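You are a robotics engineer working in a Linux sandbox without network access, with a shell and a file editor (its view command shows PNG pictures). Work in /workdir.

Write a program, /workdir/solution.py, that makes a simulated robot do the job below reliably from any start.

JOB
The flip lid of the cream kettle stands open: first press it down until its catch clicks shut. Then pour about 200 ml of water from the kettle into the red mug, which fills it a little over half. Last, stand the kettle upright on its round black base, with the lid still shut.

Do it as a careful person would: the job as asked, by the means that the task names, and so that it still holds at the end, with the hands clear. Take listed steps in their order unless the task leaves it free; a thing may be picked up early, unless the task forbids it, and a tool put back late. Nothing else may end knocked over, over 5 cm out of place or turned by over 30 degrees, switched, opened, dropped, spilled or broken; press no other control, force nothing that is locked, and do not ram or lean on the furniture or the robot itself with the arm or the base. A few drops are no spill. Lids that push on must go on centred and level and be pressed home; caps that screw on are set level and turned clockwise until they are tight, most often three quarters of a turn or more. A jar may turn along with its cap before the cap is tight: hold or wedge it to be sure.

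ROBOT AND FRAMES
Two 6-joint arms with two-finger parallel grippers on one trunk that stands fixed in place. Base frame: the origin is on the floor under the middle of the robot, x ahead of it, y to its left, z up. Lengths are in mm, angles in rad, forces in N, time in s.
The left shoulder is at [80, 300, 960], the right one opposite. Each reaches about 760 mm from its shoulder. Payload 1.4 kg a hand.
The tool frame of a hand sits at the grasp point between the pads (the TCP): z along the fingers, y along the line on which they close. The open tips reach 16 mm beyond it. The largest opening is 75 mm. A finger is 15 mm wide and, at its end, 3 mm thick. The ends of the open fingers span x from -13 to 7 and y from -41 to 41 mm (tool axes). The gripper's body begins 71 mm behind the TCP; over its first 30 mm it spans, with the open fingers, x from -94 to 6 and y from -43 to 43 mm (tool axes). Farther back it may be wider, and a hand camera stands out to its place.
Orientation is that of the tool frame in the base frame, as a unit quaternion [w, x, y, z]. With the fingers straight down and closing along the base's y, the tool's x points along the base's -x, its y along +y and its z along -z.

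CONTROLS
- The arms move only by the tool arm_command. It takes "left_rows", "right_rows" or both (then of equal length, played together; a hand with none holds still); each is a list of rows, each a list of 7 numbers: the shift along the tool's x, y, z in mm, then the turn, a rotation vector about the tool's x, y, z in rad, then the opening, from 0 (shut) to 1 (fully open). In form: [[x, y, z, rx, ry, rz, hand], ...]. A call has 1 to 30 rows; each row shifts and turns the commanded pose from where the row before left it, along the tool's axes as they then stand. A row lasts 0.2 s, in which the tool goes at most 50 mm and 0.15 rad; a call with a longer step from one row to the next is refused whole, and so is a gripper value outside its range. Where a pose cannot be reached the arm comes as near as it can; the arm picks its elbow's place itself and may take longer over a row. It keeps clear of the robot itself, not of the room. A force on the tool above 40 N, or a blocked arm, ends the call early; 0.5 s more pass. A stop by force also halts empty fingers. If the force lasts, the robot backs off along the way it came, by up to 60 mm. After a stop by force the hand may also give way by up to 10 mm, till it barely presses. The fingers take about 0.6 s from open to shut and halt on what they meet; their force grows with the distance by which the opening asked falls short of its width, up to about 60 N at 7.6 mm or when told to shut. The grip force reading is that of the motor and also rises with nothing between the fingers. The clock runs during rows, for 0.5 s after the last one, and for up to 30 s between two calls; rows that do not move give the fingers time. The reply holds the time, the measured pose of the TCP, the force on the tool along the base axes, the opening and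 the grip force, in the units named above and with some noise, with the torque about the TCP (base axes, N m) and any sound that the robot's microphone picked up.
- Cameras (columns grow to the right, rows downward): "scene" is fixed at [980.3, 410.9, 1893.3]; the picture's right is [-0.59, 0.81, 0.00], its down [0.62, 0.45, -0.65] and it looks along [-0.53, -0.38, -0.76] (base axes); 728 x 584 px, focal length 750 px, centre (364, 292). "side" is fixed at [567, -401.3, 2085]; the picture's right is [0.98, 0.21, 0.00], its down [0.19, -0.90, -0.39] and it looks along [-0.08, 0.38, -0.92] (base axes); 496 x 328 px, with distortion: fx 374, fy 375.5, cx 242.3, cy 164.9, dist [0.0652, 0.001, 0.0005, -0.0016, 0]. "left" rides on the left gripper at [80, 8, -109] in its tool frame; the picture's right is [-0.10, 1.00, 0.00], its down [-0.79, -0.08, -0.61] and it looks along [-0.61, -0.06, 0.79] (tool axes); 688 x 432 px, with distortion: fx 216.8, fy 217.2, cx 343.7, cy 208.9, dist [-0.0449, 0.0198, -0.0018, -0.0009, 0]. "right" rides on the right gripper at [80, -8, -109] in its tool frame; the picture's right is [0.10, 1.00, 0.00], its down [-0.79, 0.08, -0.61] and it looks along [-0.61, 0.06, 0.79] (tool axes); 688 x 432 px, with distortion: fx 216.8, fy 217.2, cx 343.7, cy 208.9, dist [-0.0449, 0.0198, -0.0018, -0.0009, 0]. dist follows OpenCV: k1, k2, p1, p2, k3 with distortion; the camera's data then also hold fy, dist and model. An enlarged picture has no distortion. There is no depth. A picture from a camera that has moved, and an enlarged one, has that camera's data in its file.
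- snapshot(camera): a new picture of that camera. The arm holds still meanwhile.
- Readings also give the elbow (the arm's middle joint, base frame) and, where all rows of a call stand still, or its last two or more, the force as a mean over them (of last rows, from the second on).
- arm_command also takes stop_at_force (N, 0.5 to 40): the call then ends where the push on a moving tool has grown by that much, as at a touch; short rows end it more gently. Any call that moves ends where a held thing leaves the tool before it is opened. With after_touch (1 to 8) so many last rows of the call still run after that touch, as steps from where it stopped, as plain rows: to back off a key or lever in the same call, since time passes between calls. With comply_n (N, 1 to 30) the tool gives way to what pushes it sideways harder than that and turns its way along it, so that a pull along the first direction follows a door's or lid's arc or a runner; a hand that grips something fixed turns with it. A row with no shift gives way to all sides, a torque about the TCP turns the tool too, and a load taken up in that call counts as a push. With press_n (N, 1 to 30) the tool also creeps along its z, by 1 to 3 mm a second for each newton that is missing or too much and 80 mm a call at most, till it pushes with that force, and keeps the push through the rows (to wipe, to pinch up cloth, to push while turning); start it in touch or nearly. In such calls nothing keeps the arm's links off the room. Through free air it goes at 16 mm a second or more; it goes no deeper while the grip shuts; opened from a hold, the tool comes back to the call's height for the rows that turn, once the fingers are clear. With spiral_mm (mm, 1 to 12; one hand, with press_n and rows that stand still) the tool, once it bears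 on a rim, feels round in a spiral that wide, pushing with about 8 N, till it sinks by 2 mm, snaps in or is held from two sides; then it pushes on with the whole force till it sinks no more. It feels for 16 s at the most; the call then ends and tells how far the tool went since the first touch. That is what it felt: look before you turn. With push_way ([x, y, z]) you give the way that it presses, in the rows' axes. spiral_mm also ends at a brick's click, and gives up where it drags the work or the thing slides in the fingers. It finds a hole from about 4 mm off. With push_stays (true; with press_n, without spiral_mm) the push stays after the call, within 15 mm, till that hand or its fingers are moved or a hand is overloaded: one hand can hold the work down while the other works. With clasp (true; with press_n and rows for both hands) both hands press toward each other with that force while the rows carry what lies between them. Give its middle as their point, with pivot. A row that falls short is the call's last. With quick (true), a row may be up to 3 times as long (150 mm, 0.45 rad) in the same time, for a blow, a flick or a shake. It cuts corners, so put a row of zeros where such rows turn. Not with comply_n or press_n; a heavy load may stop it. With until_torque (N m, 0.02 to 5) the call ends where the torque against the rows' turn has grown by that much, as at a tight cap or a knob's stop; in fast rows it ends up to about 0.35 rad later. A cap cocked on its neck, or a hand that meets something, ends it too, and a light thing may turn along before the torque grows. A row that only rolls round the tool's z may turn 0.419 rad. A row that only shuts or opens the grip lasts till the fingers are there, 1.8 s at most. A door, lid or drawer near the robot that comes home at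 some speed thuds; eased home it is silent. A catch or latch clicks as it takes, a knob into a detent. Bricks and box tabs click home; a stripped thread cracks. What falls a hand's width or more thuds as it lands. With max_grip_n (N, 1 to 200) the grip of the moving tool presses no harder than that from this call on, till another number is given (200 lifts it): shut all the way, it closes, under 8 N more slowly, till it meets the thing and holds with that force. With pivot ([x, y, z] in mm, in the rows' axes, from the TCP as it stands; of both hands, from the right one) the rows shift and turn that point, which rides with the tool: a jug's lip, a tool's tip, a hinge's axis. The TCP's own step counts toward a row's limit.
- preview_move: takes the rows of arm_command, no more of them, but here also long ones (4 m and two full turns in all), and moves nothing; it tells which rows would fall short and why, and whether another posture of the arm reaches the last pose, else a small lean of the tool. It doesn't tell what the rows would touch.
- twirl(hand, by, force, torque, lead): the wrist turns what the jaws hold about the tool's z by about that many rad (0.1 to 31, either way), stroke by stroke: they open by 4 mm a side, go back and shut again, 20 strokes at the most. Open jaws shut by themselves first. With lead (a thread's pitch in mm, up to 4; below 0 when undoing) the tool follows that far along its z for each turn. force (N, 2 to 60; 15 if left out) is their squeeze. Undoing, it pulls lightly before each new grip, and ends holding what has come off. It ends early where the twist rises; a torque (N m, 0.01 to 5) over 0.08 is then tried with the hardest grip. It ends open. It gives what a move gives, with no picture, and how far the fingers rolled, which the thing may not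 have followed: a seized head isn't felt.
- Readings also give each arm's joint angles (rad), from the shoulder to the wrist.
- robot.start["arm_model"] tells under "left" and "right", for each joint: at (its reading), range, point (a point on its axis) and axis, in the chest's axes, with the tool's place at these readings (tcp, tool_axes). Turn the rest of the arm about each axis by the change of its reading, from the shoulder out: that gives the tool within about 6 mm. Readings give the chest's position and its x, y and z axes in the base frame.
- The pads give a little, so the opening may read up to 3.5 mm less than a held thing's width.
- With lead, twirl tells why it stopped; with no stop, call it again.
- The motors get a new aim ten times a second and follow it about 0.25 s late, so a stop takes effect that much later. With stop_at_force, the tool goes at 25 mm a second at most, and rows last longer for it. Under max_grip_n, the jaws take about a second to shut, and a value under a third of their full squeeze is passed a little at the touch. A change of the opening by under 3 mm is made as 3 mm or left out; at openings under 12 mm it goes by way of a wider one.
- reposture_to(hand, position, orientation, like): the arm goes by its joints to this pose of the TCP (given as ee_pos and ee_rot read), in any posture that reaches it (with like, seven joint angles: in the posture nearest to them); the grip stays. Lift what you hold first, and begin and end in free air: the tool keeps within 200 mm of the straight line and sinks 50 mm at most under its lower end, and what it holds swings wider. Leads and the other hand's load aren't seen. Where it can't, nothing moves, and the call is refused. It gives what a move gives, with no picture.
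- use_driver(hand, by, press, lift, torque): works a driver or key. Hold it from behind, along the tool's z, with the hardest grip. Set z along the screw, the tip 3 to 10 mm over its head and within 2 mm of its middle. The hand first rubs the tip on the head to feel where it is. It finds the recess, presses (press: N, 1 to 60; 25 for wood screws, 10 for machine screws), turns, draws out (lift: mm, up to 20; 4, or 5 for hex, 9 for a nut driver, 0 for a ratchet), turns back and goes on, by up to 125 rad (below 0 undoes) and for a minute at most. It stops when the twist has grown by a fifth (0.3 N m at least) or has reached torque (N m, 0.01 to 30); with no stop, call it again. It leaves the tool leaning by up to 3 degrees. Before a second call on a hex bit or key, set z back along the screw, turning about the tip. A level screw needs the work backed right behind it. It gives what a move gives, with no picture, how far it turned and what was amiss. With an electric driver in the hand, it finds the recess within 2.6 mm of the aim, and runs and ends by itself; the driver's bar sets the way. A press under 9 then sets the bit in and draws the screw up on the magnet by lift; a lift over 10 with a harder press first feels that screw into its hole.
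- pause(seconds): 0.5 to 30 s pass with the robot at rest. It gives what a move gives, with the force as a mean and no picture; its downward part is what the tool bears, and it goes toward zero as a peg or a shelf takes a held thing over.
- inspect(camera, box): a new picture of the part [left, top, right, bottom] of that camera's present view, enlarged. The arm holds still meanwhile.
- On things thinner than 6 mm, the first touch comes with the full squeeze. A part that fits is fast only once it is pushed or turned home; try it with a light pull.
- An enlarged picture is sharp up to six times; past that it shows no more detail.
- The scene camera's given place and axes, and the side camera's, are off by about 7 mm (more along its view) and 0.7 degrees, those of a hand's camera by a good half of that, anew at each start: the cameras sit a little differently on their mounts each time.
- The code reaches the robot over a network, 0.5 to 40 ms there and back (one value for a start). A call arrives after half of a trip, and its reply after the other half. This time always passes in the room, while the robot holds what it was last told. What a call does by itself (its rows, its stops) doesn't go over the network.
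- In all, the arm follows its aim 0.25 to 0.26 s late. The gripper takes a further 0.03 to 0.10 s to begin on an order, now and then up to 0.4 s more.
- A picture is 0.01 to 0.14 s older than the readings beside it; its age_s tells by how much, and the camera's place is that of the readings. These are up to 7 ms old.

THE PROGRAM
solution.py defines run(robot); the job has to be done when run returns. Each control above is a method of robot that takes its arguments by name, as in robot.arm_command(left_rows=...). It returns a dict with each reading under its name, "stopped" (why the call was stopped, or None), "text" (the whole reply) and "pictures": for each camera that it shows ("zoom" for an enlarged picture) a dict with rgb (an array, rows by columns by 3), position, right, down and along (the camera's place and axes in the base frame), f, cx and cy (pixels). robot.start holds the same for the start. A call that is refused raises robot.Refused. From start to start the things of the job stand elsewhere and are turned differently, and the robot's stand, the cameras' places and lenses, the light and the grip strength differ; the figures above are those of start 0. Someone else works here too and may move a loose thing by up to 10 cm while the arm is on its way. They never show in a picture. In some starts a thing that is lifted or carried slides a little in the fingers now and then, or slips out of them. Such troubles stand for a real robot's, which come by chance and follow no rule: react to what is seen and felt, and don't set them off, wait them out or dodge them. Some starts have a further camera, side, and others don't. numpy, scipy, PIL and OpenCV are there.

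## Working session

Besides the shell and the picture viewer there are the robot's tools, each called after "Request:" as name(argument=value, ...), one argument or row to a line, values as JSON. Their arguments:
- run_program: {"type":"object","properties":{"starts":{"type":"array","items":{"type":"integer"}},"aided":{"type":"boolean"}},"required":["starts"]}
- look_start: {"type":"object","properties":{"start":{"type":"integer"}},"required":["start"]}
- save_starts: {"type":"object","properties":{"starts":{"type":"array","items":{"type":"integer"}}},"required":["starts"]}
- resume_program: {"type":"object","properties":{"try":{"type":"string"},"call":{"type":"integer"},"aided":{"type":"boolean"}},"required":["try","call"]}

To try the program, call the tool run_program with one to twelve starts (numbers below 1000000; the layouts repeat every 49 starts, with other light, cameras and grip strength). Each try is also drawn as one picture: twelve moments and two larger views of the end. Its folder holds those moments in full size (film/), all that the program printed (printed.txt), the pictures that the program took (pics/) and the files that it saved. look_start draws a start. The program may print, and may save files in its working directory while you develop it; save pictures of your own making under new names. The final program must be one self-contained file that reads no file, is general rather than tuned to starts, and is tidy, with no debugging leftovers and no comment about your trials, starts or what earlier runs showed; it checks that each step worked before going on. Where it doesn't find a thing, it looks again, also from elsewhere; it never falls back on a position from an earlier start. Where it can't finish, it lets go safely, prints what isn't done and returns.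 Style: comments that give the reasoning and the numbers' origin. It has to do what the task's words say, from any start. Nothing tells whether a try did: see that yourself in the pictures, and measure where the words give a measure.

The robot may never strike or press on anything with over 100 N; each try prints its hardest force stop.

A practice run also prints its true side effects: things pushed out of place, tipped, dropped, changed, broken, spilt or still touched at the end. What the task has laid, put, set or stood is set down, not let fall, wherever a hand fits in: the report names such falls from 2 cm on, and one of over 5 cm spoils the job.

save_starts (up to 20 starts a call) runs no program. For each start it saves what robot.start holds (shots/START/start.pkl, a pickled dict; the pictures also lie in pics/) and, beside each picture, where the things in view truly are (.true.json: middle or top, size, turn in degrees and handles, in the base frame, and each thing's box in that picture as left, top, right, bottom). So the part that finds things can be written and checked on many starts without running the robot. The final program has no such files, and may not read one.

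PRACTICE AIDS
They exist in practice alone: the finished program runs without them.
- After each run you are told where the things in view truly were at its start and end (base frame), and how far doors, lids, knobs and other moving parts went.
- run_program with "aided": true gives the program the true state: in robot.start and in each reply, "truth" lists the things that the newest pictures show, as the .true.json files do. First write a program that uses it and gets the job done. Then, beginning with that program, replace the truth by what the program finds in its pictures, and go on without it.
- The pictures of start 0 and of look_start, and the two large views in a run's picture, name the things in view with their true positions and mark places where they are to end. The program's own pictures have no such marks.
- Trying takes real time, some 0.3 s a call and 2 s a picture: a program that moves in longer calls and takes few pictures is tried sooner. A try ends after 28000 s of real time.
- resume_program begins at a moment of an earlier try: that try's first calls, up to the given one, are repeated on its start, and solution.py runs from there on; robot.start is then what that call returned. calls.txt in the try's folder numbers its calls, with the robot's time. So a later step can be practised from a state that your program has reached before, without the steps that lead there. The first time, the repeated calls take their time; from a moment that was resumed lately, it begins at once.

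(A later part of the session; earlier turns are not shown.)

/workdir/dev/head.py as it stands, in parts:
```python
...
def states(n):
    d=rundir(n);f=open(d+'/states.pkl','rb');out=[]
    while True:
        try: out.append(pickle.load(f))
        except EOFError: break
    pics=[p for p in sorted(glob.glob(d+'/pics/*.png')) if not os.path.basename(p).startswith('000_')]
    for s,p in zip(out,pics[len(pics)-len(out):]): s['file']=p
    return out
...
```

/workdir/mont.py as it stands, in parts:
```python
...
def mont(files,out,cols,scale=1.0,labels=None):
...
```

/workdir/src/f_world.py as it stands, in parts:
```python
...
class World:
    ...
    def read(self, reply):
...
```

Request:
run_program(
  starts=[98,99,100,101,102,103,104,105,106,107,108,109],
)

```text
start 98: the program ran to its end; ended at 229 s after 270 calls; force stops 0; side effects: none; picture: runs/043_start98/film.png
truly, at the start (base frame, mm): kettle lid middle [574.0, 40.0, 1186.0], turned to 81.8 degrees (shut 0.0, open 82.0); kettle middle [596.0, 41.0, 1028.0], turned -178.0 degrees; mug middle [531.0, -262.0, 977.0], turned 15.0 degrees; kettle base middle [539.0, 298.0, 941.0], turned 163.0 degrees; kettle switch middle [568.0, 137.0, 952.0], turned to 0.0 degrees (shut 0.0, open 14.0); assembly bench third drawer middle [556.0, 300.0, 762.0], slid to 0.0 (shut 0.0, open 379.0); bench sponge middle [650.0, -350.0, 945.0]
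truly, at the end (base frame, mm): kettle lid middle [542.0, 291.0, 1145.0], turned to -0.0 degrees (shut 0.0, open 82.0); kettle middle [560.0, 269.0, 1044.0], turned -49.0 degrees; mug middle [531.0, -262.0, 977.0], turned 15.0 degrees; kettle base middle [539.0, 298.0, 941.0], turned 163.0 degrees; kettle switch middle [502.0, 188.0, 968.0], turned to 0.0 degrees (shut 0.0, open 14.0)
truly, parts that move: kettle lid turns from 0 (shut) to 82 (open) degrees: 81.8 at the start, -0 to 81.8 on the way, -0 at the end; kettle switch turns from 0 (shut) to 14 (open) degrees: 0 at the start, 0 to 0 on the way, 0 at the end; assembly bench third drawer slides from 0 (shut) to 379 (open) mm: 0 at the start, 0 to 0 on the way, 0 at the end; drilling jig clamp turns from 0 (shut) to 90 (open) degrees: -0 at the start, -0 to -0 on the way, -0 at the end; drilling jig wing screw turns from 0 (shut) to 1440 (open) degrees: 0 at the start, 0 to 0 on the way, 0 at the end; fuse tester test button slides from 0 (shut) to 5 (open) mm: -0 at the start, -0 to -0 on the way, -0 at the end; assembly bench fourth drawer slides from 0 (shut) to 379 (open) mm: 0 at the start, 0 to 0 on the way, 0 at the end; flange jig left bolt turns from 0 (shut) to 720 (open) degrees: 0 at the start, 0 to 0 on the way, 0 at the end
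Done: the mug holds about 195 ml.

start 99: the program ran to its end; ended at 279 s after 288 calls; force stops 0; side effects: mug3 was pushed out of place; picture: runs/043_start99/film.png
truly, at the start (base frame, mm): kettle lid middle [506.0, -98.0, 1186.0], turned to 81.8 degrees (shut 0.0, open 82.0); kettle middle [527.0, -103.0, 1028.0], turned 164.0 degrees; mug middle [600.0, -304.0, 977.0], turned 138.0 degrees; kettle base middle [549.0, 141.0, 941.0], turned -131.0 degrees; battery pack middle [542.0, 544.0, 966.0], turned 138.0 degrees; cordless drill pack right latch middle [575.0, 521.0, 1000.0], turned to -0.0 degrees (shut 0.0, open 8.0); kettle switch middle [531.0, -4.0, 952.0], turned to 0.0 degrees (shut 0.0, open 14.0); assembly bench third drawer middle [556.0, 150.0, 762.0], slid to 0.0 (shut 0.0, open 379.0); assembly bench fourth drawer middle [556.0, -450.0, 762.0], slid to 0.0 (shut 0.0, open 379.0); bench sponge middle [650.0, -500.0, 945.0]
truly, at the end (base frame, mm): kettle lid middle [552.0, 138.0, 1145.0], turned to -0.0 degrees (shut 0.0, open 82.0); kettle middle [552.0, 110.0, 1044.0], turned -88.0 degrees; mug middle [490.0, -377.0, 977.0], turned 164.0 degrees; kettle base middle [549.0, 141.0, 941.0], turned -131.0 degrees; kettle switch middle [456.0, 83.0, 968.0], turned to 0.0 degrees (shut 0.0, open 14.0)
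truly, parts that move: kettle lid turns from 0 (shut) to 82 (open) degrees: 81.8 at the start, -0 to 81.8 on the way, -0 at the end; cordless drill pack right latch turns from 0 (shut) to 8 (open) degrees: -0 at the start, -0 to -0 on the way, -0 at the end; kettle switch turns from 0 (shut) to 14 (open) degrees: 0 at the start, 0 to 0 on the way, 0 at the end; assembly bench third drawer slides from 0 (shut) to 379 (open) mm: 0 at the start, 0 to 0 on the way, 0 at the end; assembly bench fourth drawer slides from 0 (shut) to 379 (open) mm: 0 at the start, 0 to 0 on the way, 0 at the end; drilling jig clamp turns from 0 (shut) to 90 (open) degrees: -0 at the start, -0 to -0 on the way, -0 at the end; drilling jig wing screw turns from 0 (shut) to 1440 (open) degrees: 0 at the start, 0 to 0 on the way, 0 at the end; fuse tester test button slides from 0 (shut) to 5 (open) mm: -0 at the start, -0 to -0 on the way, -0 at the end
Trouble with pouring: the kettle has slid in the fingers
Trouble with getting clear: the kettle has slipped out of the fingers
Trouble with pouring: there is no way to carry the kettle
Done: the mug holds about 202 ml.

start 100: the program ran to its end; ended at 190 s after 228 calls; force stops 0; side effects: none; picture: runs/043_start100/film.png
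truly, at the start (base frame, mm): kettle lid middle [459.0, -80.0, 1186.0], turned to 81.8 degrees (shut 0.0, open 82.0); kettle middle [473.0, -63.0, 1028.0], turned -130.0 degrees; mug middle [470.0, -298.0, 977.0], turned -109.0 degrees; kettle base middle [519.0, 228.0, 941.0], turned -82.0 degrees; kettle switch middle [383.0, -19.0, 952.0], turned to 0.0 degrees (shut 0.0, open 14.0); assembly bench third drawer middle [556.0, 200.0, 762.0], slid to 0.0 (shut 0.0, open 379.0); battery pack middle [542.0, 594.0, 966.0], turned 138.0 degrees; cordless drill pack right latch middle [575.0, 571.0, 1000.0], turned to -0.0 degrees (shut 0.0, open 8.0); bench sponge middle [650.0, -450.0, 945.0]; assembly bench fourth drawer middle [556.0, -400.0, 762.0], slid to 0.0 (shut 0.0, open 379.0)
truly, at the end (base frame, mm): kettle lid middle [520.0, 224.0, 1145.0], turned to -0.0 degrees (shut 0.0, open 82.0); kettle middle [525.0, 197.0, 1044.0], turned -79.0 degrees; mug middle [470.0, -298.0, 977.0], turned -109.0 degrees; kettle base middle [519.0, 228.0, 941.0], turned -82.0 degrees; kettle switch middle [434.0, 155.0, 968.0], turned to 0.0 degrees (shut 0.0, open 14.0)
truly, parts that move: kettle lid turns from 0 (shut) to 82 (open) degrees: 81.8 at the start, -0 to 81.8 on the way, -0 at the end; kettle switch turns from 0 (shut) to 14 (open) degrees: 0 at the start, 0 to 0 on the way, 0 at the end; assembly bench third drawer slides from 0 (shut) to 379 (open) mm: 0 at the start, 0 to 0 on the way, 0 at the end; cordless drill pack right latch turns from 0 (shut) to 8 (open) degrees: -0 at the start, -0 to -0 on the way, -0 at the end; assembly bench fourth drawer slides from 0 (shut) to 379 (open) mm: 0 at the start, 0 to 0 on the way, 0 at the end; fuse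 tester test button slides from 0 (shut) to 5 (open) mm: -0 at the start, -0 to -0 on the way, -0 at the end; drilling jig clamp turns from 0 (shut) to 90 (open) degrees: -0 at the start, -0 to -0 on the way, -0 at the end; impact driver spindle turns from 0 (shut) to 360 (open) degrees: -0 at the start, -0 to -0 on the way, -0 at the end
Done: the mug holds about 205 ml.

start 101: the program ran to its end; ended at 1412 s after 551 calls; force stops 0; side effects: kettle tipped; spilled 192 ml or g; something was spilt; picture: runs/043_start101/film.png
truly, at the start (base frame, mm): kettle lid middle [655.0, -59.0, 1186.0], turned to 81.8 degrees (shut 0.0, open 82.0); kettle middle [633.0, -61.0, 1028.0], turned 5.0 degrees; mug middle [426.0, -212.0, 977.0], turned -83.0 degrees; kettle base middle [585.0, 187.0, 942.0], turned 48.0 degrees; battery pack middle [542.0, 594.0, 966.0], turned 138.0 degrees; assembly bench third drawer middle [556.0, 200.0, 762.0], slid to 0.0 (shut 0.0, open 379.0); cordless drill pack right latch middle [575.0, 571.0, 1000.0], turned to -0.0 degrees (shut 0.0, open 8.0); bench sponge middle [650.0, -450.0, 945.0]; assembly bench fourth drawer middle [556.0, -400.0, 762.0], slid to 0.0 (shut 0.0, open 379.0)
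truly, at the end (base frame, mm): kettle lid middle [506.0, -154.0, 987.0], turned to 0.0 degrees (shut 0.0, open 82.0); kettle middle [518.0, -50.0, 986.0], turned 156.0 degrees; mug middle [426.0, -212.0, 977.0], turned -83.0 degrees; kettle base middle [586.0, 187.0, 942.0], turned 57.0 degrees; kettle switch middle [484.0, 36.0, 1071.0], turned to -0.0 degrees (shut 0.0, open 14.0)
truly, parts that move: kettle lid turns from 0 (shut) to 82 (open) degrees: 81.8 at the start, -0 to 81.8 on the way, 0 at the end; assembly bench third drawer slides from 0 (shut) to 379 (open) mm: 0 at the start, 0 to 0 on the way, 0 at the end; cordless drill pack right latch turns from 0 (shut) to 8 (open) degrees: -0 at the start, -0 to -0 on the way, -0 at the end; assembly bench fourth drawer slides from 0 (shut) to 379 (open) mm: 0 at the start, 0 to 0 on the way, 0 at the end; kettle switch turns from 0 (shut) to 14 (open) degrees: 0 at the start, 0 to 0 on the way, -0 at the end; drilling jig clamp turns from 0 (shut) to 90 (open) degrees: -0 at the start, -0 to -0 on the way, -0 at the end; drilling jig wing screw turns from 0 (shut) to 1440 (open) degrees: 0 at the start, 0 to 0 on the way, 0 at the end; fuse tester test button slides from 0 (shut) to 5 (open) mm: -0 at the start, -0 to -0 on the way, -0 at the end
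Trouble with standing the kettle on its base: the arm stopped with the kettle
Trouble with standing the kettle on its base: can't see the kettle
Trouble with standing the kettle on its base: can't see the kettle
Trouble with standing the kettle on its base: can't see the kettle
Trouble with standing the kettle on its base: can't see the kettle
Trouble with standing the kettle on its base: can't see the kettle
Trouble with standing the kettle on its base: can't see the kettle
Trouble with standing the kettle on its base: can't see the kettle
Not done: standing the kettle on its base, the last check

start 102: the program ran to its end; ended at 233 s after 252 calls; force stops 0; side effects: none; picture: runs/043_start102/film.png
truly, at the start (base frame, mm): kettle lid middle [471.0, -2.0, 1186.0], turned to 81.8 degrees (shut 0.0, open 82.0); kettle middle [492.0, 2.0, 1028.0], turned -171.0 degrees; mug middle [549.0, -230.0, 977.0], turned 164.0 degrees; kettle base middle [724.0, 254.0, 941.0], turned 72.0 degrees; kettle switch middle [453.0, 94.0, 952.0], turned to 0.0 degrees (shut 0.0, open 14.0); assembly bench third drawer middle [556.0, 300.0, 762.0], slid to 0.0 (shut 0.0, open 379.0); bench sponge middle [650.0, -350.0, 945.0]; assembly bench fourth drawer middle [556.0, -300.0, 762.0], slid to 0.0 (shut 0.0, open 379.0)
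truly, at the end (base frame, mm): kettle lid middle [720.0, 250.0, 1145.0], turned to -0.0 degrees (shut 0.0, open 82.0); kettle middle [703.0, 228.0, 1044.0], turned -126.0 degrees; mug middle [549.0, -230.0, 977.0], turned 164.0 degrees; kettle base middle [724.0, 254.0, 941.0], turned 73.0 degrees; kettle switch middle [611.0, 265.0, 968.0], turned to 0.0 degrees (shut 0.0, open 14.0)
truly, parts that move: kettle lid turns from 0 (shut) to 82 (open) degrees: 81.8 at the start, -0 to 81.8 on the way, -0 at the end; kettle switch turns from 0 (shut) to 14 (open) degrees: 0 at the start, 0 to 0 on the way, 0 at the end; assembly bench third drawer slides from 0 (shut) to 379 (open) mm: 0 at the start, 0 to 0 on the way, 0 at the end; assembly bench fourth drawer slides from 0 (shut) to 379 (open) mm: 0 at the start, 0 to 0 on the way, 0 at the end; drilling jig clamp turns from 0 (shut) to 90 (open) degrees: -0 at the start, -0 to -0 on the way, -0 at the end; fuse tester test button slides from 0 (shut) to 5 (open) mm: -0 at the start, -0 to -0 on the way, -0 at the end; flange jig front bolt turns from 0 (shut) to 720 (open) degrees: 0 at the start, 0 to 0 on the way, 0 at the end; drilling jig wing screw turns from 0 (shut) to 1440 (open) degrees: 0 at the start, 0 to 0 on the way, 0 at the end
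Done: the mug holds about 201 ml.

start 103: the program ran to its end; ended at 210 s after 250 calls; force stops 0; side effects: none; picture: runs/043_start103/film.png
truly, at the start (base frame, mm): kettle lid middle [515.0, -186.0, 1186.0], turned to 81.8 degrees (shut 0.0, open 82.0); kettle middle [494.0, -183.0, 1028.0], turned -11.0 degrees; mug middle [500.0, -433.0, 977.0], turned -130.0 degrees; kettle base middle [522.0, 167.0, 942.0], turned 127.0 degrees; battery pack middle [492.0, 544.0, 966.0], turned 138.0 degrees; cordless drill pack right latch middle [525.0, 521.0, 1000.0], turned to -0.0 degrees (shut 0.0, open 8.0); kettle switch middle [500.0, -282.0, 952.0], turned to 0.0 degrees (shut 0.0, open 14.0); assembly bench third drawer middle [506.0, 150.0, 762.0], slid to 0.0 (shut 0.0, open 379.0); bench sponge middle [600.0, -500.0, 945.0]; assembly bench fourth drawer middle [506.0, -450.0, 762.0], slid to 0.0 (shut 0.0, open 379.0); cartridge fuse middle [660.0, -460.0, 941.0], turned -106.0 degrees; cartridge fuse middle [660.0, -360.0, 941.0], turned -74.0 degrees; cordless drill middle [587.0, 627.0, 968.0], turned 138.0 degrees
truly, at the end (base frame, mm): kettle lid middle [526.0, 162.0, 1146.0], turned to -0.0 degrees (shut 0.0, open 82.0); kettle middle [541.0, 138.0, 1045.0], turned -60.0 degrees; mug middle [500.0, -433.0, 977.0], turned -130.0 degrees; kettle base middle [522.0, 167.0, 943.0], turned 127.0 degrees
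truly, parts that move: kettle lid turns from 0 (shut) to 82 (open) degrees: 81.8 at the start, -0 to 81.8 on the way, -0 at the end; cordless drill pack right latch turns from 0 (shut) to 8 (open) degrees: -0 at the start, -0 to -0 on the way, -0 at the end; kettle switch turns from 0 (shut) to 14 (open) degrees: 0 at the start, 0 to 0 on the way, 0 at the end; assembly bench third drawer slides from 0 (shut) to 379 (open) mm: 0 at the start, 0 to 0 on the way, 0 at the end; assembly bench fourth drawer slides from 0 (shut) to 379 (open) mm: 0 at the start, 0 to 0 on the way, 0 at the end; drilling jig clamp turns from 0 (shut) to 90 (open) degrees: -0 at the start, -0 to -0 on the way, -0 at the end; fuse tester test button slides from 0 (shut) to 5 (open) mm: -0 at the start, -0 to -0 on the way, -0 at the end; flange jig front bolt turns from 0 (shut) to 720 (open) degrees: 0 at the start, 0 to 0 on the way, 0 at the end
Done: the mug holds about 200 ml.

start 104: the program ran to its end; ended at 191 s after 229 calls; force stops 0; side effects: none; picture: runs/043_start104/film.png
truly, at the start (base frame, mm): kettle lid middle [465.0, -139.0, 1186.0], turned to 81.8 degrees (shut 0.0, open 82.0); kettle middle [485.0, -146.0, 1028.0], turned 160.0 degrees; mug middle [546.0, -336.0, 977.0], turned 74.0 degrees; kettle base middle [476.0, 108.0, 941.0], turned -83.0 degrees; battery pack middle [542.0, 544.0, 966.0], turned 138.0 degrees; cordless drill pack right latch middle [575.0, 521.0, 1000.0], turned to -0.0 degrees (shut 0.0, open 8.0); assembly bench third drawer middle [556.0, 150.0, 762.0], slid to 0.0 (shut 0.0, open 379.0); kettle switch middle [496.0, -47.0, 952.0], turned to 0.0 degrees (shut 0.0, open 14.0); assembly bench fourth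 drawer middle [556.0, -450.0, 762.0], slid to 0.0 (shut 0.0, open 379.0); bench sponge middle [650.0, -500.0, 945.0]
truly, at the end (base frame, mm): kettle lid middle [474.0, 108.0, 1145.0], turned to -0.0 degrees (shut 0.0, open 82.0); kettle middle [483.0, 82.0, 1044.0], turned -70.0 degrees; mug middle [546.0, -336.0, 977.0], turned 74.0 degrees; kettle base middle [476.0, 108.0, 941.0], turned -83.0 degrees
truly, parts that move: kettle lid turns from 0 (shut) to 82 (open) degrees: 81.8 at the start, -0 to 81.8 on the way, -0 at the end; cordless drill pack right latch turns from 0 (shut) to 8 (open) degrees: -0 at the start, -0 to -0 on the way, -0 at the end; assembly bench third drawer slides from 0 (shut) to 379 (open) mm: 0 at the start, 0 to 0 on the way, 0 at the end; kettle switch turns from 0 (shut) to 14 (open) degrees: 0 at the start, 0 to 0 on the way, 0 at the end; assembly bench fourth drawer slides from 0 (shut) to 379 (open) mm: 0 at the start, 0 to 0 on the way, 0 at the end; drilling jig clamp turns from 0 (shut) to 90 (open) degrees: -0 at the start, -0 to -0 on the way, -0 at the end; fuse tester test button slides from 0 (shut) to 5 (open) mm: -0 at the start, -0 to -0 on the way, -0 at the end
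Done: the mug holds about 197 ml.

start 105: the program ran to its end; ended at 234 s after 265 calls; force stops 0; side effects: none; picture: runs/043_start105/film.png
truly, at the start (base frame, mm): kettle lid middle [481.0, -59.0, 1186.0], turned to 81.8 degrees (shut 0.0, open 82.0); kettle middle [502.0, -63.0, 1028.0], turned 169.0 degrees; mug middle [503.0, -257.0, 977.0], turned 168.0 degrees; kettle base middle [569.0, 153.0, 941.0], turned 82.0 degrees; kettle switch middle [497.0, 36.0, 952.0], turned to 0.0 degrees (shut 0.0, open 14.0); cordless drill pack right latch middle [525.0, 571.0, 1000.0], turned to -0.0 degrees (shut 0.0, open 8.0); assembly bench third drawer middle [506.0, 200.0, 762.0], slid to 0.0 (shut 0.0, open 379.0); battery pack middle [492.0, 594.0, 966.0], turned 138.0 degrees; bench sponge middle [600.0, -450.0, 945.0]; assembly bench fourth drawer middle [506.0, -400.0, 762.0], slid to 0.0 (shut 0.0, open 379.0); cartridge fuse middle [660.0, -410.0, 941.0], turned -106.0 degrees
truly, at the end (base frame, mm): kettle lid middle [575.0, 149.0, 1145.0], turned to -0.0 degrees (shut 0.0, open 82.0); kettle middle [583.0, 122.0, 1044.0], turned -73.0 degrees; mug middle [503.0, -257.0, 977.0], turned 168.0 degrees; kettle base middle [569.0, 153.0, 941.0], turned 82.0 degrees
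truly, parts that move: kettle lid turns from 0 (shut) to 82 (open) degrees: 81.8 at the start, -0 to 81.8 on the way, -0 at the end; kettle switch turns from 0 (shut) to 14 (open) degrees: 0 at the start, 0 to 0 on the way, 0 at the end; cordless drill pack right latch turns from 0 (shut) to 8 (open) degrees: -0 at the start, -0 to -0 on the way, -0 at the end; assembly bench third drawer slides from 0 (shut) to 379 (open) mm: 0 at the start, 0 to 0 on the way, 0 at the end; assembly bench fourth drawer slides from 0 (shut) to 379 (open) mm: 0 at the start, 0 to 0 on the way, 0 at the end; drilling jig clamp turns from 0 (shut) to 90 (open) degrees: -0 at the start, -0 to -0 on the way, -0 at the end; drilling jig wing screw turns from 0 (shut) to 1440 (open) degrees: 0 at the start, 0 to 0 on the way, 0 at the end; fuse tester test button slides from 0 (shut) to 5 (open) mm: -0 at the start, -0 to -0 on the way, -0 at the end
Done: the mug holds about 203 ml.

start 106: the program ran to its end; ended at 241 s after 262 calls; force stops 0; side effects: none; picture: runs/043_start106/film.png
truly, at the start (base frame, mm): kettle lid middle [523.0, -109.0, 1186.0], turned to 81.8 degrees (shut 0.0, open 82.0); kettle middle [501.0, -109.0, 1028.0], turned -1.0 degrees; mug middle [403.0, -272.0, 977.0], turned 87.0 degrees; kettle base middle [693.0, 108.0, 942.0], turned -151.0 degrees; battery pack middle [542.0, 544.0, 966.0], turned 138.0 degrees; cordless drill pack right latch middle [575.0, 521.0, 1000.0], turned to -0.0 degrees (shut 0.0, open 8.0); kettle switch middle [524.0, -206.0, 952.0], turned to 0.0 degrees (shut 0.0, open 14.0); assembly bench third drawer middle [556.0, 150.0, 762.0], slid to 0.0 (shut 0.0, open 379.0); assembly bench fourth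 drawer middle [556.0, -450.0, 762.0], slid to 0.0 (shut 0.0, open 379.0); bench sponge middle [650.0, -500.0, 945.0]
truly, at the end (base frame, mm): kettle lid middle [691.0, 105.0, 1146.0], turned to -0.0 degrees (shut 0.0, open 82.0); kettle middle [664.0, 97.0, 1045.0], turned -159.0 degrees; mug middle [403.0, -272.0, 977.0], turned 87.0 degrees; kettle base middle [693.0, 108.0, 942.0], turned -151.0 degrees
truly, parts that move: kettle lid turns from 0 (shut) to 82 (open) degrees: 81.8 at the start, -0 to 81.8 on the way, -0 at the end; cordless drill pack right latch turns from 0 (shut) to 8 (open) degrees: -0 at the start, -0 to -0 on the way, -0 at the end; kettle switch turns from 0 (shut) to 14 (open) degrees: 0 at the start, 0 to 0 on the way, 0 at the end; assembly bench third drawer slides from 0 (shut) to 379 (open) mm: 0 at the start, 0 to 0 on the way, 0 at the end; assembly bench fourth drawer slides from 0 (shut) to 379 (open) mm: 0 at the start, 0 to 0 on the way, 0 at the end; drilling jig clamp turns from 0 (shut) to 90 (open) degrees: -0 at the start, -0 to -0 on the way, -0 at the end; fuse tester test button slides from 0 (shut) to 5 (open) mm: -0 at the start, -0 to -0 on the way, -0 at the end; drilling jig wing screw turns from 0 (shut) to 1440 (open) degrees: 0 at the start, 0 to 0 on the way, 0 at the end
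Done: the mug holds about 207 ml.

start 107: the program ran to its end; ended at 207 s after 241 calls; force stops 0; side effects: none; picture: runs/043_start107/film.png
truly, at the start (base frame, mm): kettle lid middle [511.0, -52.0, 1186.0], turned to 81.8 degrees (shut 0.0, open 82.0); kettle middle [532.0, -47.0, 1028.0], turned -168.0 degrees; mug middle [544.0, -243.0, 977.0], turned 71.0 degrees; kettle base middle [463.0, 225.0, 941.0], turned -21.0 degrees; kettle switch middle [489.0, 42.0, 952.0], turned to 0.0 degrees (shut 0.0, open 14.0); cordless drill pack right latch middle [525.0, 571.0, 1000.0], turned to -0.0 degrees (shut 0.0, open 8.0); assembly bench third drawer middle [506.0, 200.0, 762.0], slid to 0.0 (shut 0.0, open 379.0); battery pack middle [492.0, 594.0, 966.0], turned 138.0 degrees; bench sponge middle [600.0, -450.0, 945.0]; assembly bench fourth drawer middle [506.0, -400.0, 762.0], slid to 0.0 (shut 0.0, open 379.0); cartridge fuse middle [660.0, -410.0, 941.0], turned -106.0 degrees
truly, at the end (base frame, mm): kettle lid middle [469.0, 222.0, 1145.0], turned to -0.0 degrees (shut 0.0, open 82.0); kettle middle [479.0, 196.0, 1044.0], turned -68.0 degrees; mug middle [544.0, -243.0, 977.0], turned 71.0 degrees; kettle base middle [463.0, 225.0, 941.0], turned -21.0 degrees; kettle switch middle [399.0, 137.0, 968.0], turned to 0.0 degrees (shut 0.0, open 14.0)
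truly, parts that move: kettle lid turns from 0 (shut) to 82 (open) degrees: 81.8 at the start, -0 to 81.8 on the way, -0 at the end; kettle switch turns from 0 (shut) to 14 (open) degrees: 0 at the start, 0 to 0 on the way, 0 at the end; cordless drill pack right latch turns from 0 (shut) to 8 (open) degrees: -0 at the start, -0 to -0 on the way, -0 at the end; assembly bench third drawer slides from 0 (shut) to 379 (open) mm: 0 at the start, 0 to 0 on the way, 0 at the end; assembly bench fourth drawer slides from 0 (shut) to 379 (open) mm: 0 at the start, 0 to 0 on the way, 0 at the end; drilling jig clamp turns from 0 (shut) to 90 (open) degrees: -0 at the start, -0 to -0 on the way, -0 at the end; drilling jig wing screw turns from 0 (shut) to 1440 (open) degrees: 0 at the start, 0 to 0 on the way, 0 at the end; fuse tester test button slides from 0 (shut) to 5 (open) mm: -0 at the start, -0 to -0 on the way, -0 at the end
Done: the mug holds about 199 ml.

start 108: the program ran to its end; ended at 178 s after 217 calls; force stops 0; side effects: none; picture: runs/043_start108/film.png
truly, at the start (base frame, mm): kettle lid middle [682.0, -46.0, 1186.0], turned to 81.8 degrees (shut 0.0, open 82.0); kettle middle [682.0, -24.0, 1028.0], turned -92.0 degrees; mug middle [509.0, -310.0, 977.0], turned -60.0 degrees; kettle base middle [459.0, 179.0, 941.0], turned -40.0 degrees; battery pack middle [542.0, 594.0, 966.0], turned 138.0 degrees; assembly bench third drawer middle [556.0, 200.0, 762.0], slid to 0.0 (shut 0.0, open 379.0); cordless drill pack right latch middle [575.0, 571.0, 1000.0], turned to -0.0 degrees (shut 0.0, open 8.0); bench sponge middle [650.0, -450.0, 945.0]; assembly bench fourth drawer middle [556.0, -400.0, 762.0], slid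 to 0.0 (shut 0.0, open 379.0)
truly, at the end (base frame, mm): kettle lid middle [461.0, 179.0, 1145.0], turned to -0.0 degrees (shut 0.0, open 82.0); kettle middle [479.0, 157.0, 1044.0], turned -50.0 degrees; mug middle [509.0, -310.0, 977.0], turned -60.0 degrees; kettle base middle [459.0, 179.0, 941.0], turned -40.0 degrees; kettle switch middle [420.0, 76.0, 968.0], turned to 0.0 degrees (shut 0.0, open 14.0)
truly, parts that move: kettle lid turns from 0 (shut) to 82 (open) degrees: 81.8 at the start, -0 to 81.8 on the way, -0 at the end; assembly bench third drawer slides from 0 (shut) to 379 (open) mm: 0 at the start, 0 to 0 on the way, 0 at the end; cordless drill pack right latch turns from 0 (shut) to 8 (open) degrees: -0 at the start, -0 to -0 on the way, -0 at the end; assembly bench fourth drawer slides from 0 (shut) to 379 (open) mm: 0 at the start, 0 to 0 on the way, 0 at the end; kettle switch turns from 0 (shut) to 14 (open) degrees: 0 at the start, 0 to 0 on the way, 0 at the end; drilling jig clamp turns from 0 (shut) to 90 (open) degrees: -0 at the start, -0 to -0 on the way, -0 at the end; fuse tester test button slides from 0 (shut) to 5 (open) mm: -0 at the start, -0 to -0 on the way, -0 at the end; drilling jig wing screw turns from 0 (shut) to 1440 (open) degrees: 0 at the start, 0 to 0 on the way, 0 at the end
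Done: the mug holds about 198 ml.

start 109: the program ran to its end; ended at 243 s after 286 calls; force stops 0; side effects: none; picture: runs/043_start109/film.png
truly, at the start (base frame, mm): kettle lid middle [584.0, 43.0, 1186.0], turned to 81.8 degrees (shut 0.0, open 82.0); kettle middle [604.0, 33.0, 1028.0], turned 151.0 degrees; mug middle [586.0, -296.0, 977.0], turned -121.0 degrees; kettle base middle [562.0, 294.0, 941.0], turned -28.0 degrees; brass elbow middle [613.0, 358.0, 746.0], turned -90.0 degrees; brass nipple middle [600.0, 428.0, 758.0], turned -90.0 degrees; assembly bench fourth drawer middle [656.0, -300.0, 762.0], slid to 0.0 (shut 0.0, open 379.0); assembly bench third drawer middle [656.0, 300.0, 762.0], slid to 0.0 (shut 0.0, open 379.0); kettle switch middle [630.0, 129.0, 952.0], turned to 0.0 degrees (shut 0.0, open 14.0); bench sponge middle [750.0, -350.0, 945.0]
truly, at the end (base frame, mm): kettle lid middle [567.0, 289.0, 1145.0], turned to -0.0 degrees (shut 0.0, open 82.0); kettle middle [572.0, 262.0, 1044.0], turned -80.0 degrees; mug middle [586.0, -296.0, 977.0], turned -121.0 degrees; kettle base middle [562.0, 294.0, 941.0], turned -28.0 degrees; kettle switch middle [480.0, 222.0, 968.0], turned to 0.0 degrees (shut 0.0, open 14.0)
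truly, parts that move: kettle lid turns from 0 (shut) to 82 (open) degrees: 81.8 at the start, -0 to 81.8 on the way, -0 at the end; assembly bench fourth drawer slides from 0 (shut) to 379 (open) mm: 0 at the start, 0 to 0 on the way, 0 at the end; assembly bench third drawer slides from 0 (shut) to 379 (open) mm: 0 at the start, 0 to 0 on the way, 0 at the end; kettle switch turns from 0 (shut) to 14 (open) degrees: 0 at the start, 0 to 0 on the way, 0 at the end; drilling jig clamp turns from 0 (shut) to 90 (open) degrees: -0 at the start, -0 to -0 on the way, -0 at the end; fuse tester test button slides from 0 (shut) to 5 (open) mm: -0 at the start, -0 to -0 on the way, -0 at the end
Done: the mug holds about 194 ml.
```

```bash
cd /workdir; for s in 99 101; do cut -c1-190 runs/043_start$s/dbg.txt | grep -v "pour [0-9][0-9]\.[0-9] \[\|approach\|pinch\|spun\|lid" | head -36; echo; done
```

```text
4 20s found [ 554. -109.  929.] yaw 164.2 tilt -0.0 side 0.0
11 35s heard: : click
14 38s swept click=True [ 556. -106.  930.] yaw 164.0 tilt -0.0 side 0.0
17 38s take ('right', 1) now -36.16 ('right', 5, 70)
35 62s take ('right', 1) now 0.49 False
54 80s   miss scene mug [109.   0.   0.]
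54 80s refit False
54 80s searched scene mug True [ 515. -337.]
54 80s pour 0.125 214.0
56 90s    dq [-0.1  3.3  2.4  7.9  3.   4.3] model [0.  2.8 3.3 8.6 2.  0.1] q [  3. -10. 100.  12. -69. -55.]
60 92s doubt False [False, False]
60 92s searched right kettle True
61 96s set down 40 [0.81] [0.8]
62 102s STOP right stopped in row 26 (right hand): the held thing left the tool; the commanded pose is now the measured one stopped in row 26 (right hand): the held thing left the tool; the 
63 103s    dq [0.1 0.1 0.  0.  0.  0. ] model [ 0.   4.4  4.6 21.2 -4.5 -9.9] q [ 44.  -5. 139. -80. -54. -12.]
63 103s SETBACK clear the kettle has slipped out of the fingers
64 103s   miss scene kettle [351.     0.11   4.83]
64 103s   miss scene mug [112.     0.01   0.04]
64 103s refit True
65 103s   miss side kettle [212.     0.21  15.86]
65 103s pour 0.041 208.0
65 103s SETBACK there is no way to carry the kettle
69 108s   miss scene kettle [337.     0.17   9.57]
69 108s refit False
69 108s searched scene kettle True [471. -72.]
71 114s let go [471. -73. 930.] yaw -135.4 tilt -0.2 side -0.2
72 115s go right spread 0.3 short 0 [[18.0, 88.0], [232.0, 105.0]]
75 120s take ('right', 1) now -3.14 ('left', -90, 30)
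92 138s take ('right', 1) now 1.00 False
113 156s pour 0.122 208.0
115 164s    dq [0.1 3.7 1.8 9.6 2.3 1.9] model [0.  2.7 3.1 7.4 2.4 1. ] q [ -3. -10.  99.  16. -70. -56.]
119 165s carried [ 316. -478. 1080.] yaw -153.0 tilt 65.5 side -0.6 off [ 2.5  1.3 -4.4  0.3  0.7 -1. ] grip [-1.4  7.7  0.7  0.2 -0.8  1.1]
119 165s pour 0.129 -152.0
260 247s poured scene 202 195 [ 324. -478. 1061.] yaw -152.2 tilt 64.6 side 0.1 grip [-4.5 14.   3.2  1.6 -1.5  3.5]
261 247s seat [ 222.   623.3 -114.6]
261 247s base {('left', 1): np.float64(1.0), ('left', -1): np.float64(1.0), ('right', 1): np.float64(1.0), ('right', -1): np.float64(1.0)}

4 20s found [604. -61. 929.] yaw 4.4 tilt -0.2 side 0.2
11 33s heard: : click
14 36s swept click=True [601. -66. 930.] yaw 4.5 tilt -0.0 side 0.0
17 36s take ('right', 1) now -36.16 ('right', 40, -60)
35 56s take ('right', 1) now 1.00 False
55 73s pour 0.115 236.00000000000003
57 81s    dq [-0.2  2.8  2.3  8.9  2.2  1.8] model [0.  2.1 3.2 8.2 1.5 0.8] q [ 25. -28. 112.  15. -68. -53.]
61 82s carried [ 312. -371. 1080.] yaw -122.0 tilt 64.7 side -0.1 off [10.   6.6 -4.6  0.3 -0.   2. ] grip [-1.4  0.8 -1.3 -0.5 -0.4 -0.3]
61 82s pour 0.099 -123.99999999999997
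201 158s poured scene 195 191 [ 307. -375. 1062.] yaw -123.9 tilt 64.7 side 0.9 grip [-2.1  1.  -1.3 -0.7 -1.2  0. ]
202 158s seat [ 276.8  556.3 -116.6]
202 158s base {('left', 1): np.float64(1.0), ('left', -1): np.float64(1.0), ('right', 1): np.float64(0.53), ('right', -1): np.float64(0.53)}
202 158s set down 59 [0.99] [0.8]
204 167s    dq [-0.1 -0.2 -0.4  0.3  0.   0.3] model [ 0.   3.8  3.6 14.6 -0.7 -7.1] q [ 34.   6. 121. -27. -21.   6.]
208 168s carried [453.  46. 935.] yaw -77.1 tilt 0.1 side -2.0 off [ 3.2 -3.8  5.2 -0.6  2.  -2.1] grip [-1.6  1.4  0.5  0.8 -1.1  1. ]
215 174s let go [456.  47. 934.] yaw -73.8 tilt -0.9 side -0.4
217 174s take ('left', 1) now 0.81 False
218 178s go left spread 0.6 short -0 [[258.0, 102.0], [25.0, 48.0]]
242 197s seat [128.5 137.   14.9]
242 197s base {('left', 1): np.float64(1.0), ('left', -1): np.float64(1.0), ('right', 1): np.float64(0.51), ('right', -1): np.float64(0.51)}
243 204s STOP left stopped in row 30 (left hand): the arm was blocked; the commanded pose is now the measured one stopped in row 30 (left hand): the arm was blocked; the commanded pose is no
244 205s    dq [ 0.   0.  -0.1  0.   0.   0. ] model [ 0.   4.   3.6 14.1  0.1 -6.3] q [-24.  11. 107. -29.  -8.   1.]
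248 206s doubt False [False, False]
248 206s searched left kettle True
248 206s carried [577. 139. 986.] yaw -167.1 tilt 19.2 side -23.5 off [-11.3 -40.2  40.4   7.6  29.7 -42.1] grip [-16.1  -2.8  48.7  43.8  13.2  40.4]
248 206s SETBACK the arm stopped with the kettle
253 227s   miss scene kettle [387.     0.18   7.93]
253 227s refit False
253 227s searched scene kettle True [562. 124.]
255 233s let go [563. 122. 950.] yaw -146.3 tilt 4.3 side 2.6
258 238s   miss scene kettle [367.     0.1    0.77]
258 238s refit False
258 238s searched scene kettle False 
259 238s   miss side kettle [309.     0.1    0.38]
259 238s refit False
259 238s searched side kettle False 
```

View /workdir/runs/043_start99/film.png

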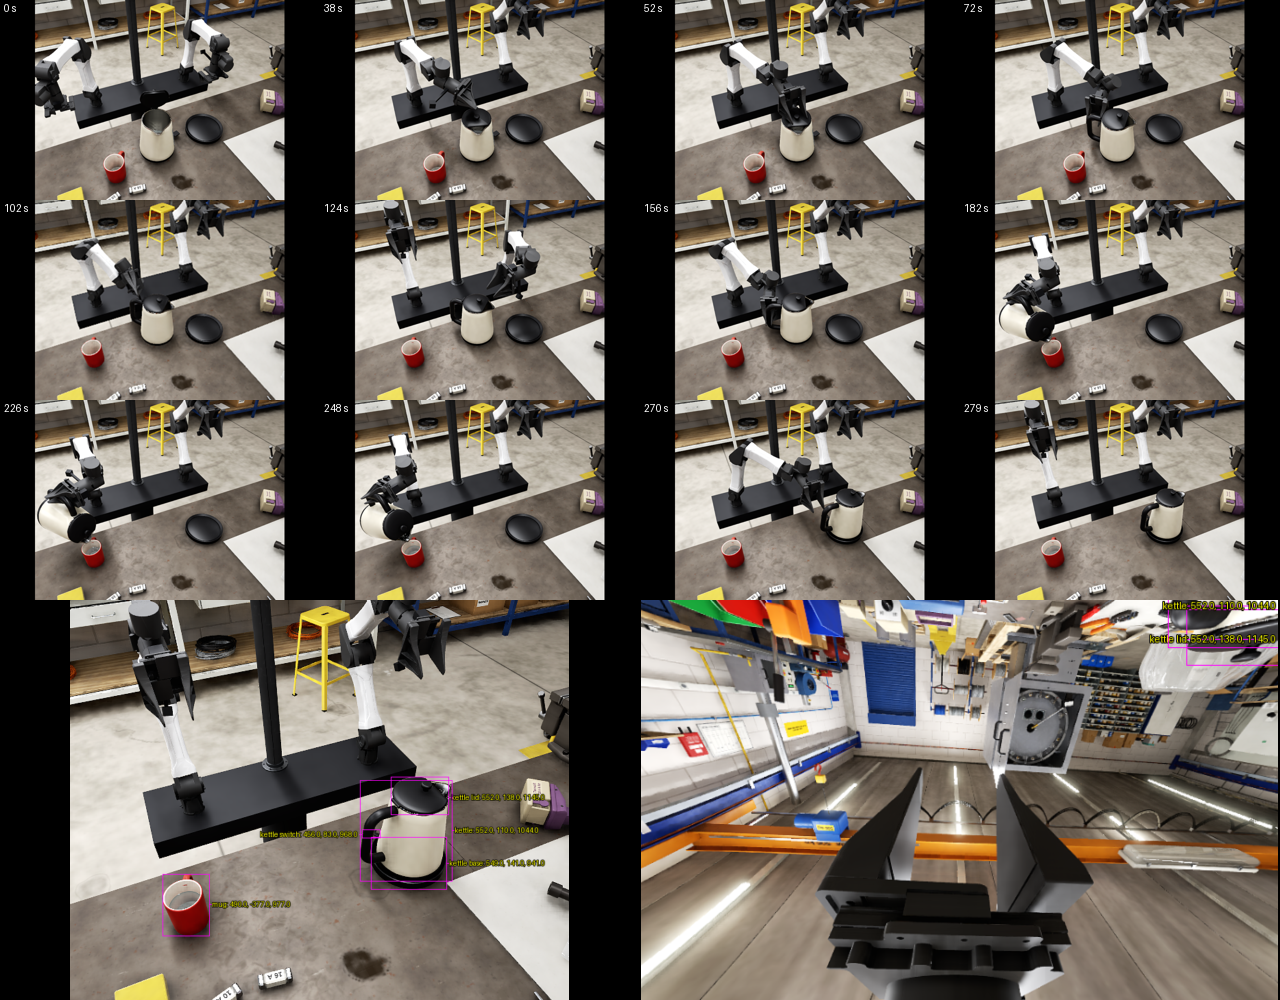

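```bash
cd /workdir && cut -c1-190 runs/043_start99/dbg.txt | sed -n 8,24p; echo;  cut -c1-190 runs/043_start101/dbg.txt | grep -A16 "^217 "; cat > t.py <<'E'
exec(open('/workdir/dev/head.py').read())
S=[s for s in states('43_101') if 240<=s['calls']<=258]
for s in S: print(s['calls'],s['camera'],s['file'][-15:])
S=[s for s in S if s['calls'] in (240,245,246,247,252,254,257,258)]
mont([s['file'] for s in S],'v/a.png',4,0.65,[s['calls'] for s in S])
E
python t.py
```

```text
21 47s approach ['kettle'] [ 556. -106.  930.] yaw 163.9 tilt -0.2 side -0.0
28 53s pinch w 21.8 [ 556. -106.  930.] yaw 163.9 tilt -0.2 side -0.0
34 62s spun [ 555. -106.  930.] yaw -130.0 tilt -0.2 side -0.1
35 62s take ('right', 1) now 0.49 False
39 70s approach ['kettle', 'mug'] [ 556. -108.  930.] yaw -129.8 tilt -0.2 side -0.2
53 80s grasp w 20.9 slid -5 [ 556. -109.  930.] yaw -129.8 tilt -0.2 side -0.2 grip [-0.7  2.9 -2.6 -0.2 -0.6  0.3]
54 80s   miss scene mug [109.   0.   0.]
54 80s refit False
54 80s searched scene mug True [ 515. -337.]
54 80s pour 0.125 214.0
56 90s    dq [-0.1  3.3  2.4  7.9  3.   4.3] model [0.  2.8 3.3 8.6 2.  0.1] q [  3. -10. 100.  12. -69. -55.]
60 92s doubt False [False, False]
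60 92s searched right kettle True
60 92s slid 66 [ 312. -498. 1056.] yaw -172.4 tilt 61.8 side 7.3 grip [ -0.2 -27.9  51.   19.8   2.   18.6]
60 92s SETBACK the kettle has slid in the fingers
61 96s set down 40 [0.81] [0.8]
62 102s STOP right stopped in row 26 (right hand): the held thing left the tool; the commanded pose is now the measured one stopped in row 26 (right hand): the held thing left the tool; the 

217 174s take ('left', 1) now 0.81 False
218 178s go left spread 0.6 short -0 [[258.0, 102.0], [25.0, 48.0]]
223 186s approach ['kettle'] [458.  46. 934.] yaw -73.9 tilt -0.9 side -0.4
240 197s grasp w 20.2 slid -4 [459.  42. 931.] yaw -74.2 tilt -0.3 side -0.2 grip [-0.4  6.8  0.  -0.  -0.3  0.5]
242 197s seat [128.5 137.   14.9]
242 197s base {('left', 1): np.float64(1.0), ('left', -1): np.float64(1.0), ('right', 1): np.float64(0.51), ('right', -1): np.float64(0.51)}
243 204s STOP left stopped in row 30 (left hand): the arm was blocked; the commanded pose is now the measured one stopped in row 30 (left hand): the arm was blocked; the commanded pose is no
244 205s    dq [ 0.   0.  -0.1  0.   0.   0. ] model [ 0.   4.   3.6 14.1  0.1 -6.3] q [-24.  11. 107. -29.  -8.   1.]
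248 206s doubt False [False, False]
248 206s searched left kettle True
248 206s carried [577. 139. 986.] yaw -167.1 tilt 19.2 side -23.5 off [-11.3 -40.2  40.4   7.6  29.7 -42.1] grip [-16.1  -2.8  48.7  43.8  13.2  40.4]
248 206s SETBACK the arm stopped with the kettle
253 227s   miss scene kettle [387.     0.18   7.93]
253 227s refit False
253 227s searched scene kettle True [562. 124.]
255 233s let go [563. 122. 950.] yaw -146.3 tilt 4.3 side 2.6
258 238s   miss scene kettle [367.     0.1    0.77]
240 scene s/253_scene.png
241 side cs/254_side.png
245 left cs/258_left.png
246 scene s/259_scene.png
247 side cs/260_side.png
252 scene s/266_scene.png
254 left cs/268_left.png
257 scene s/271_scene.png
258 side cs/272_side.png
```

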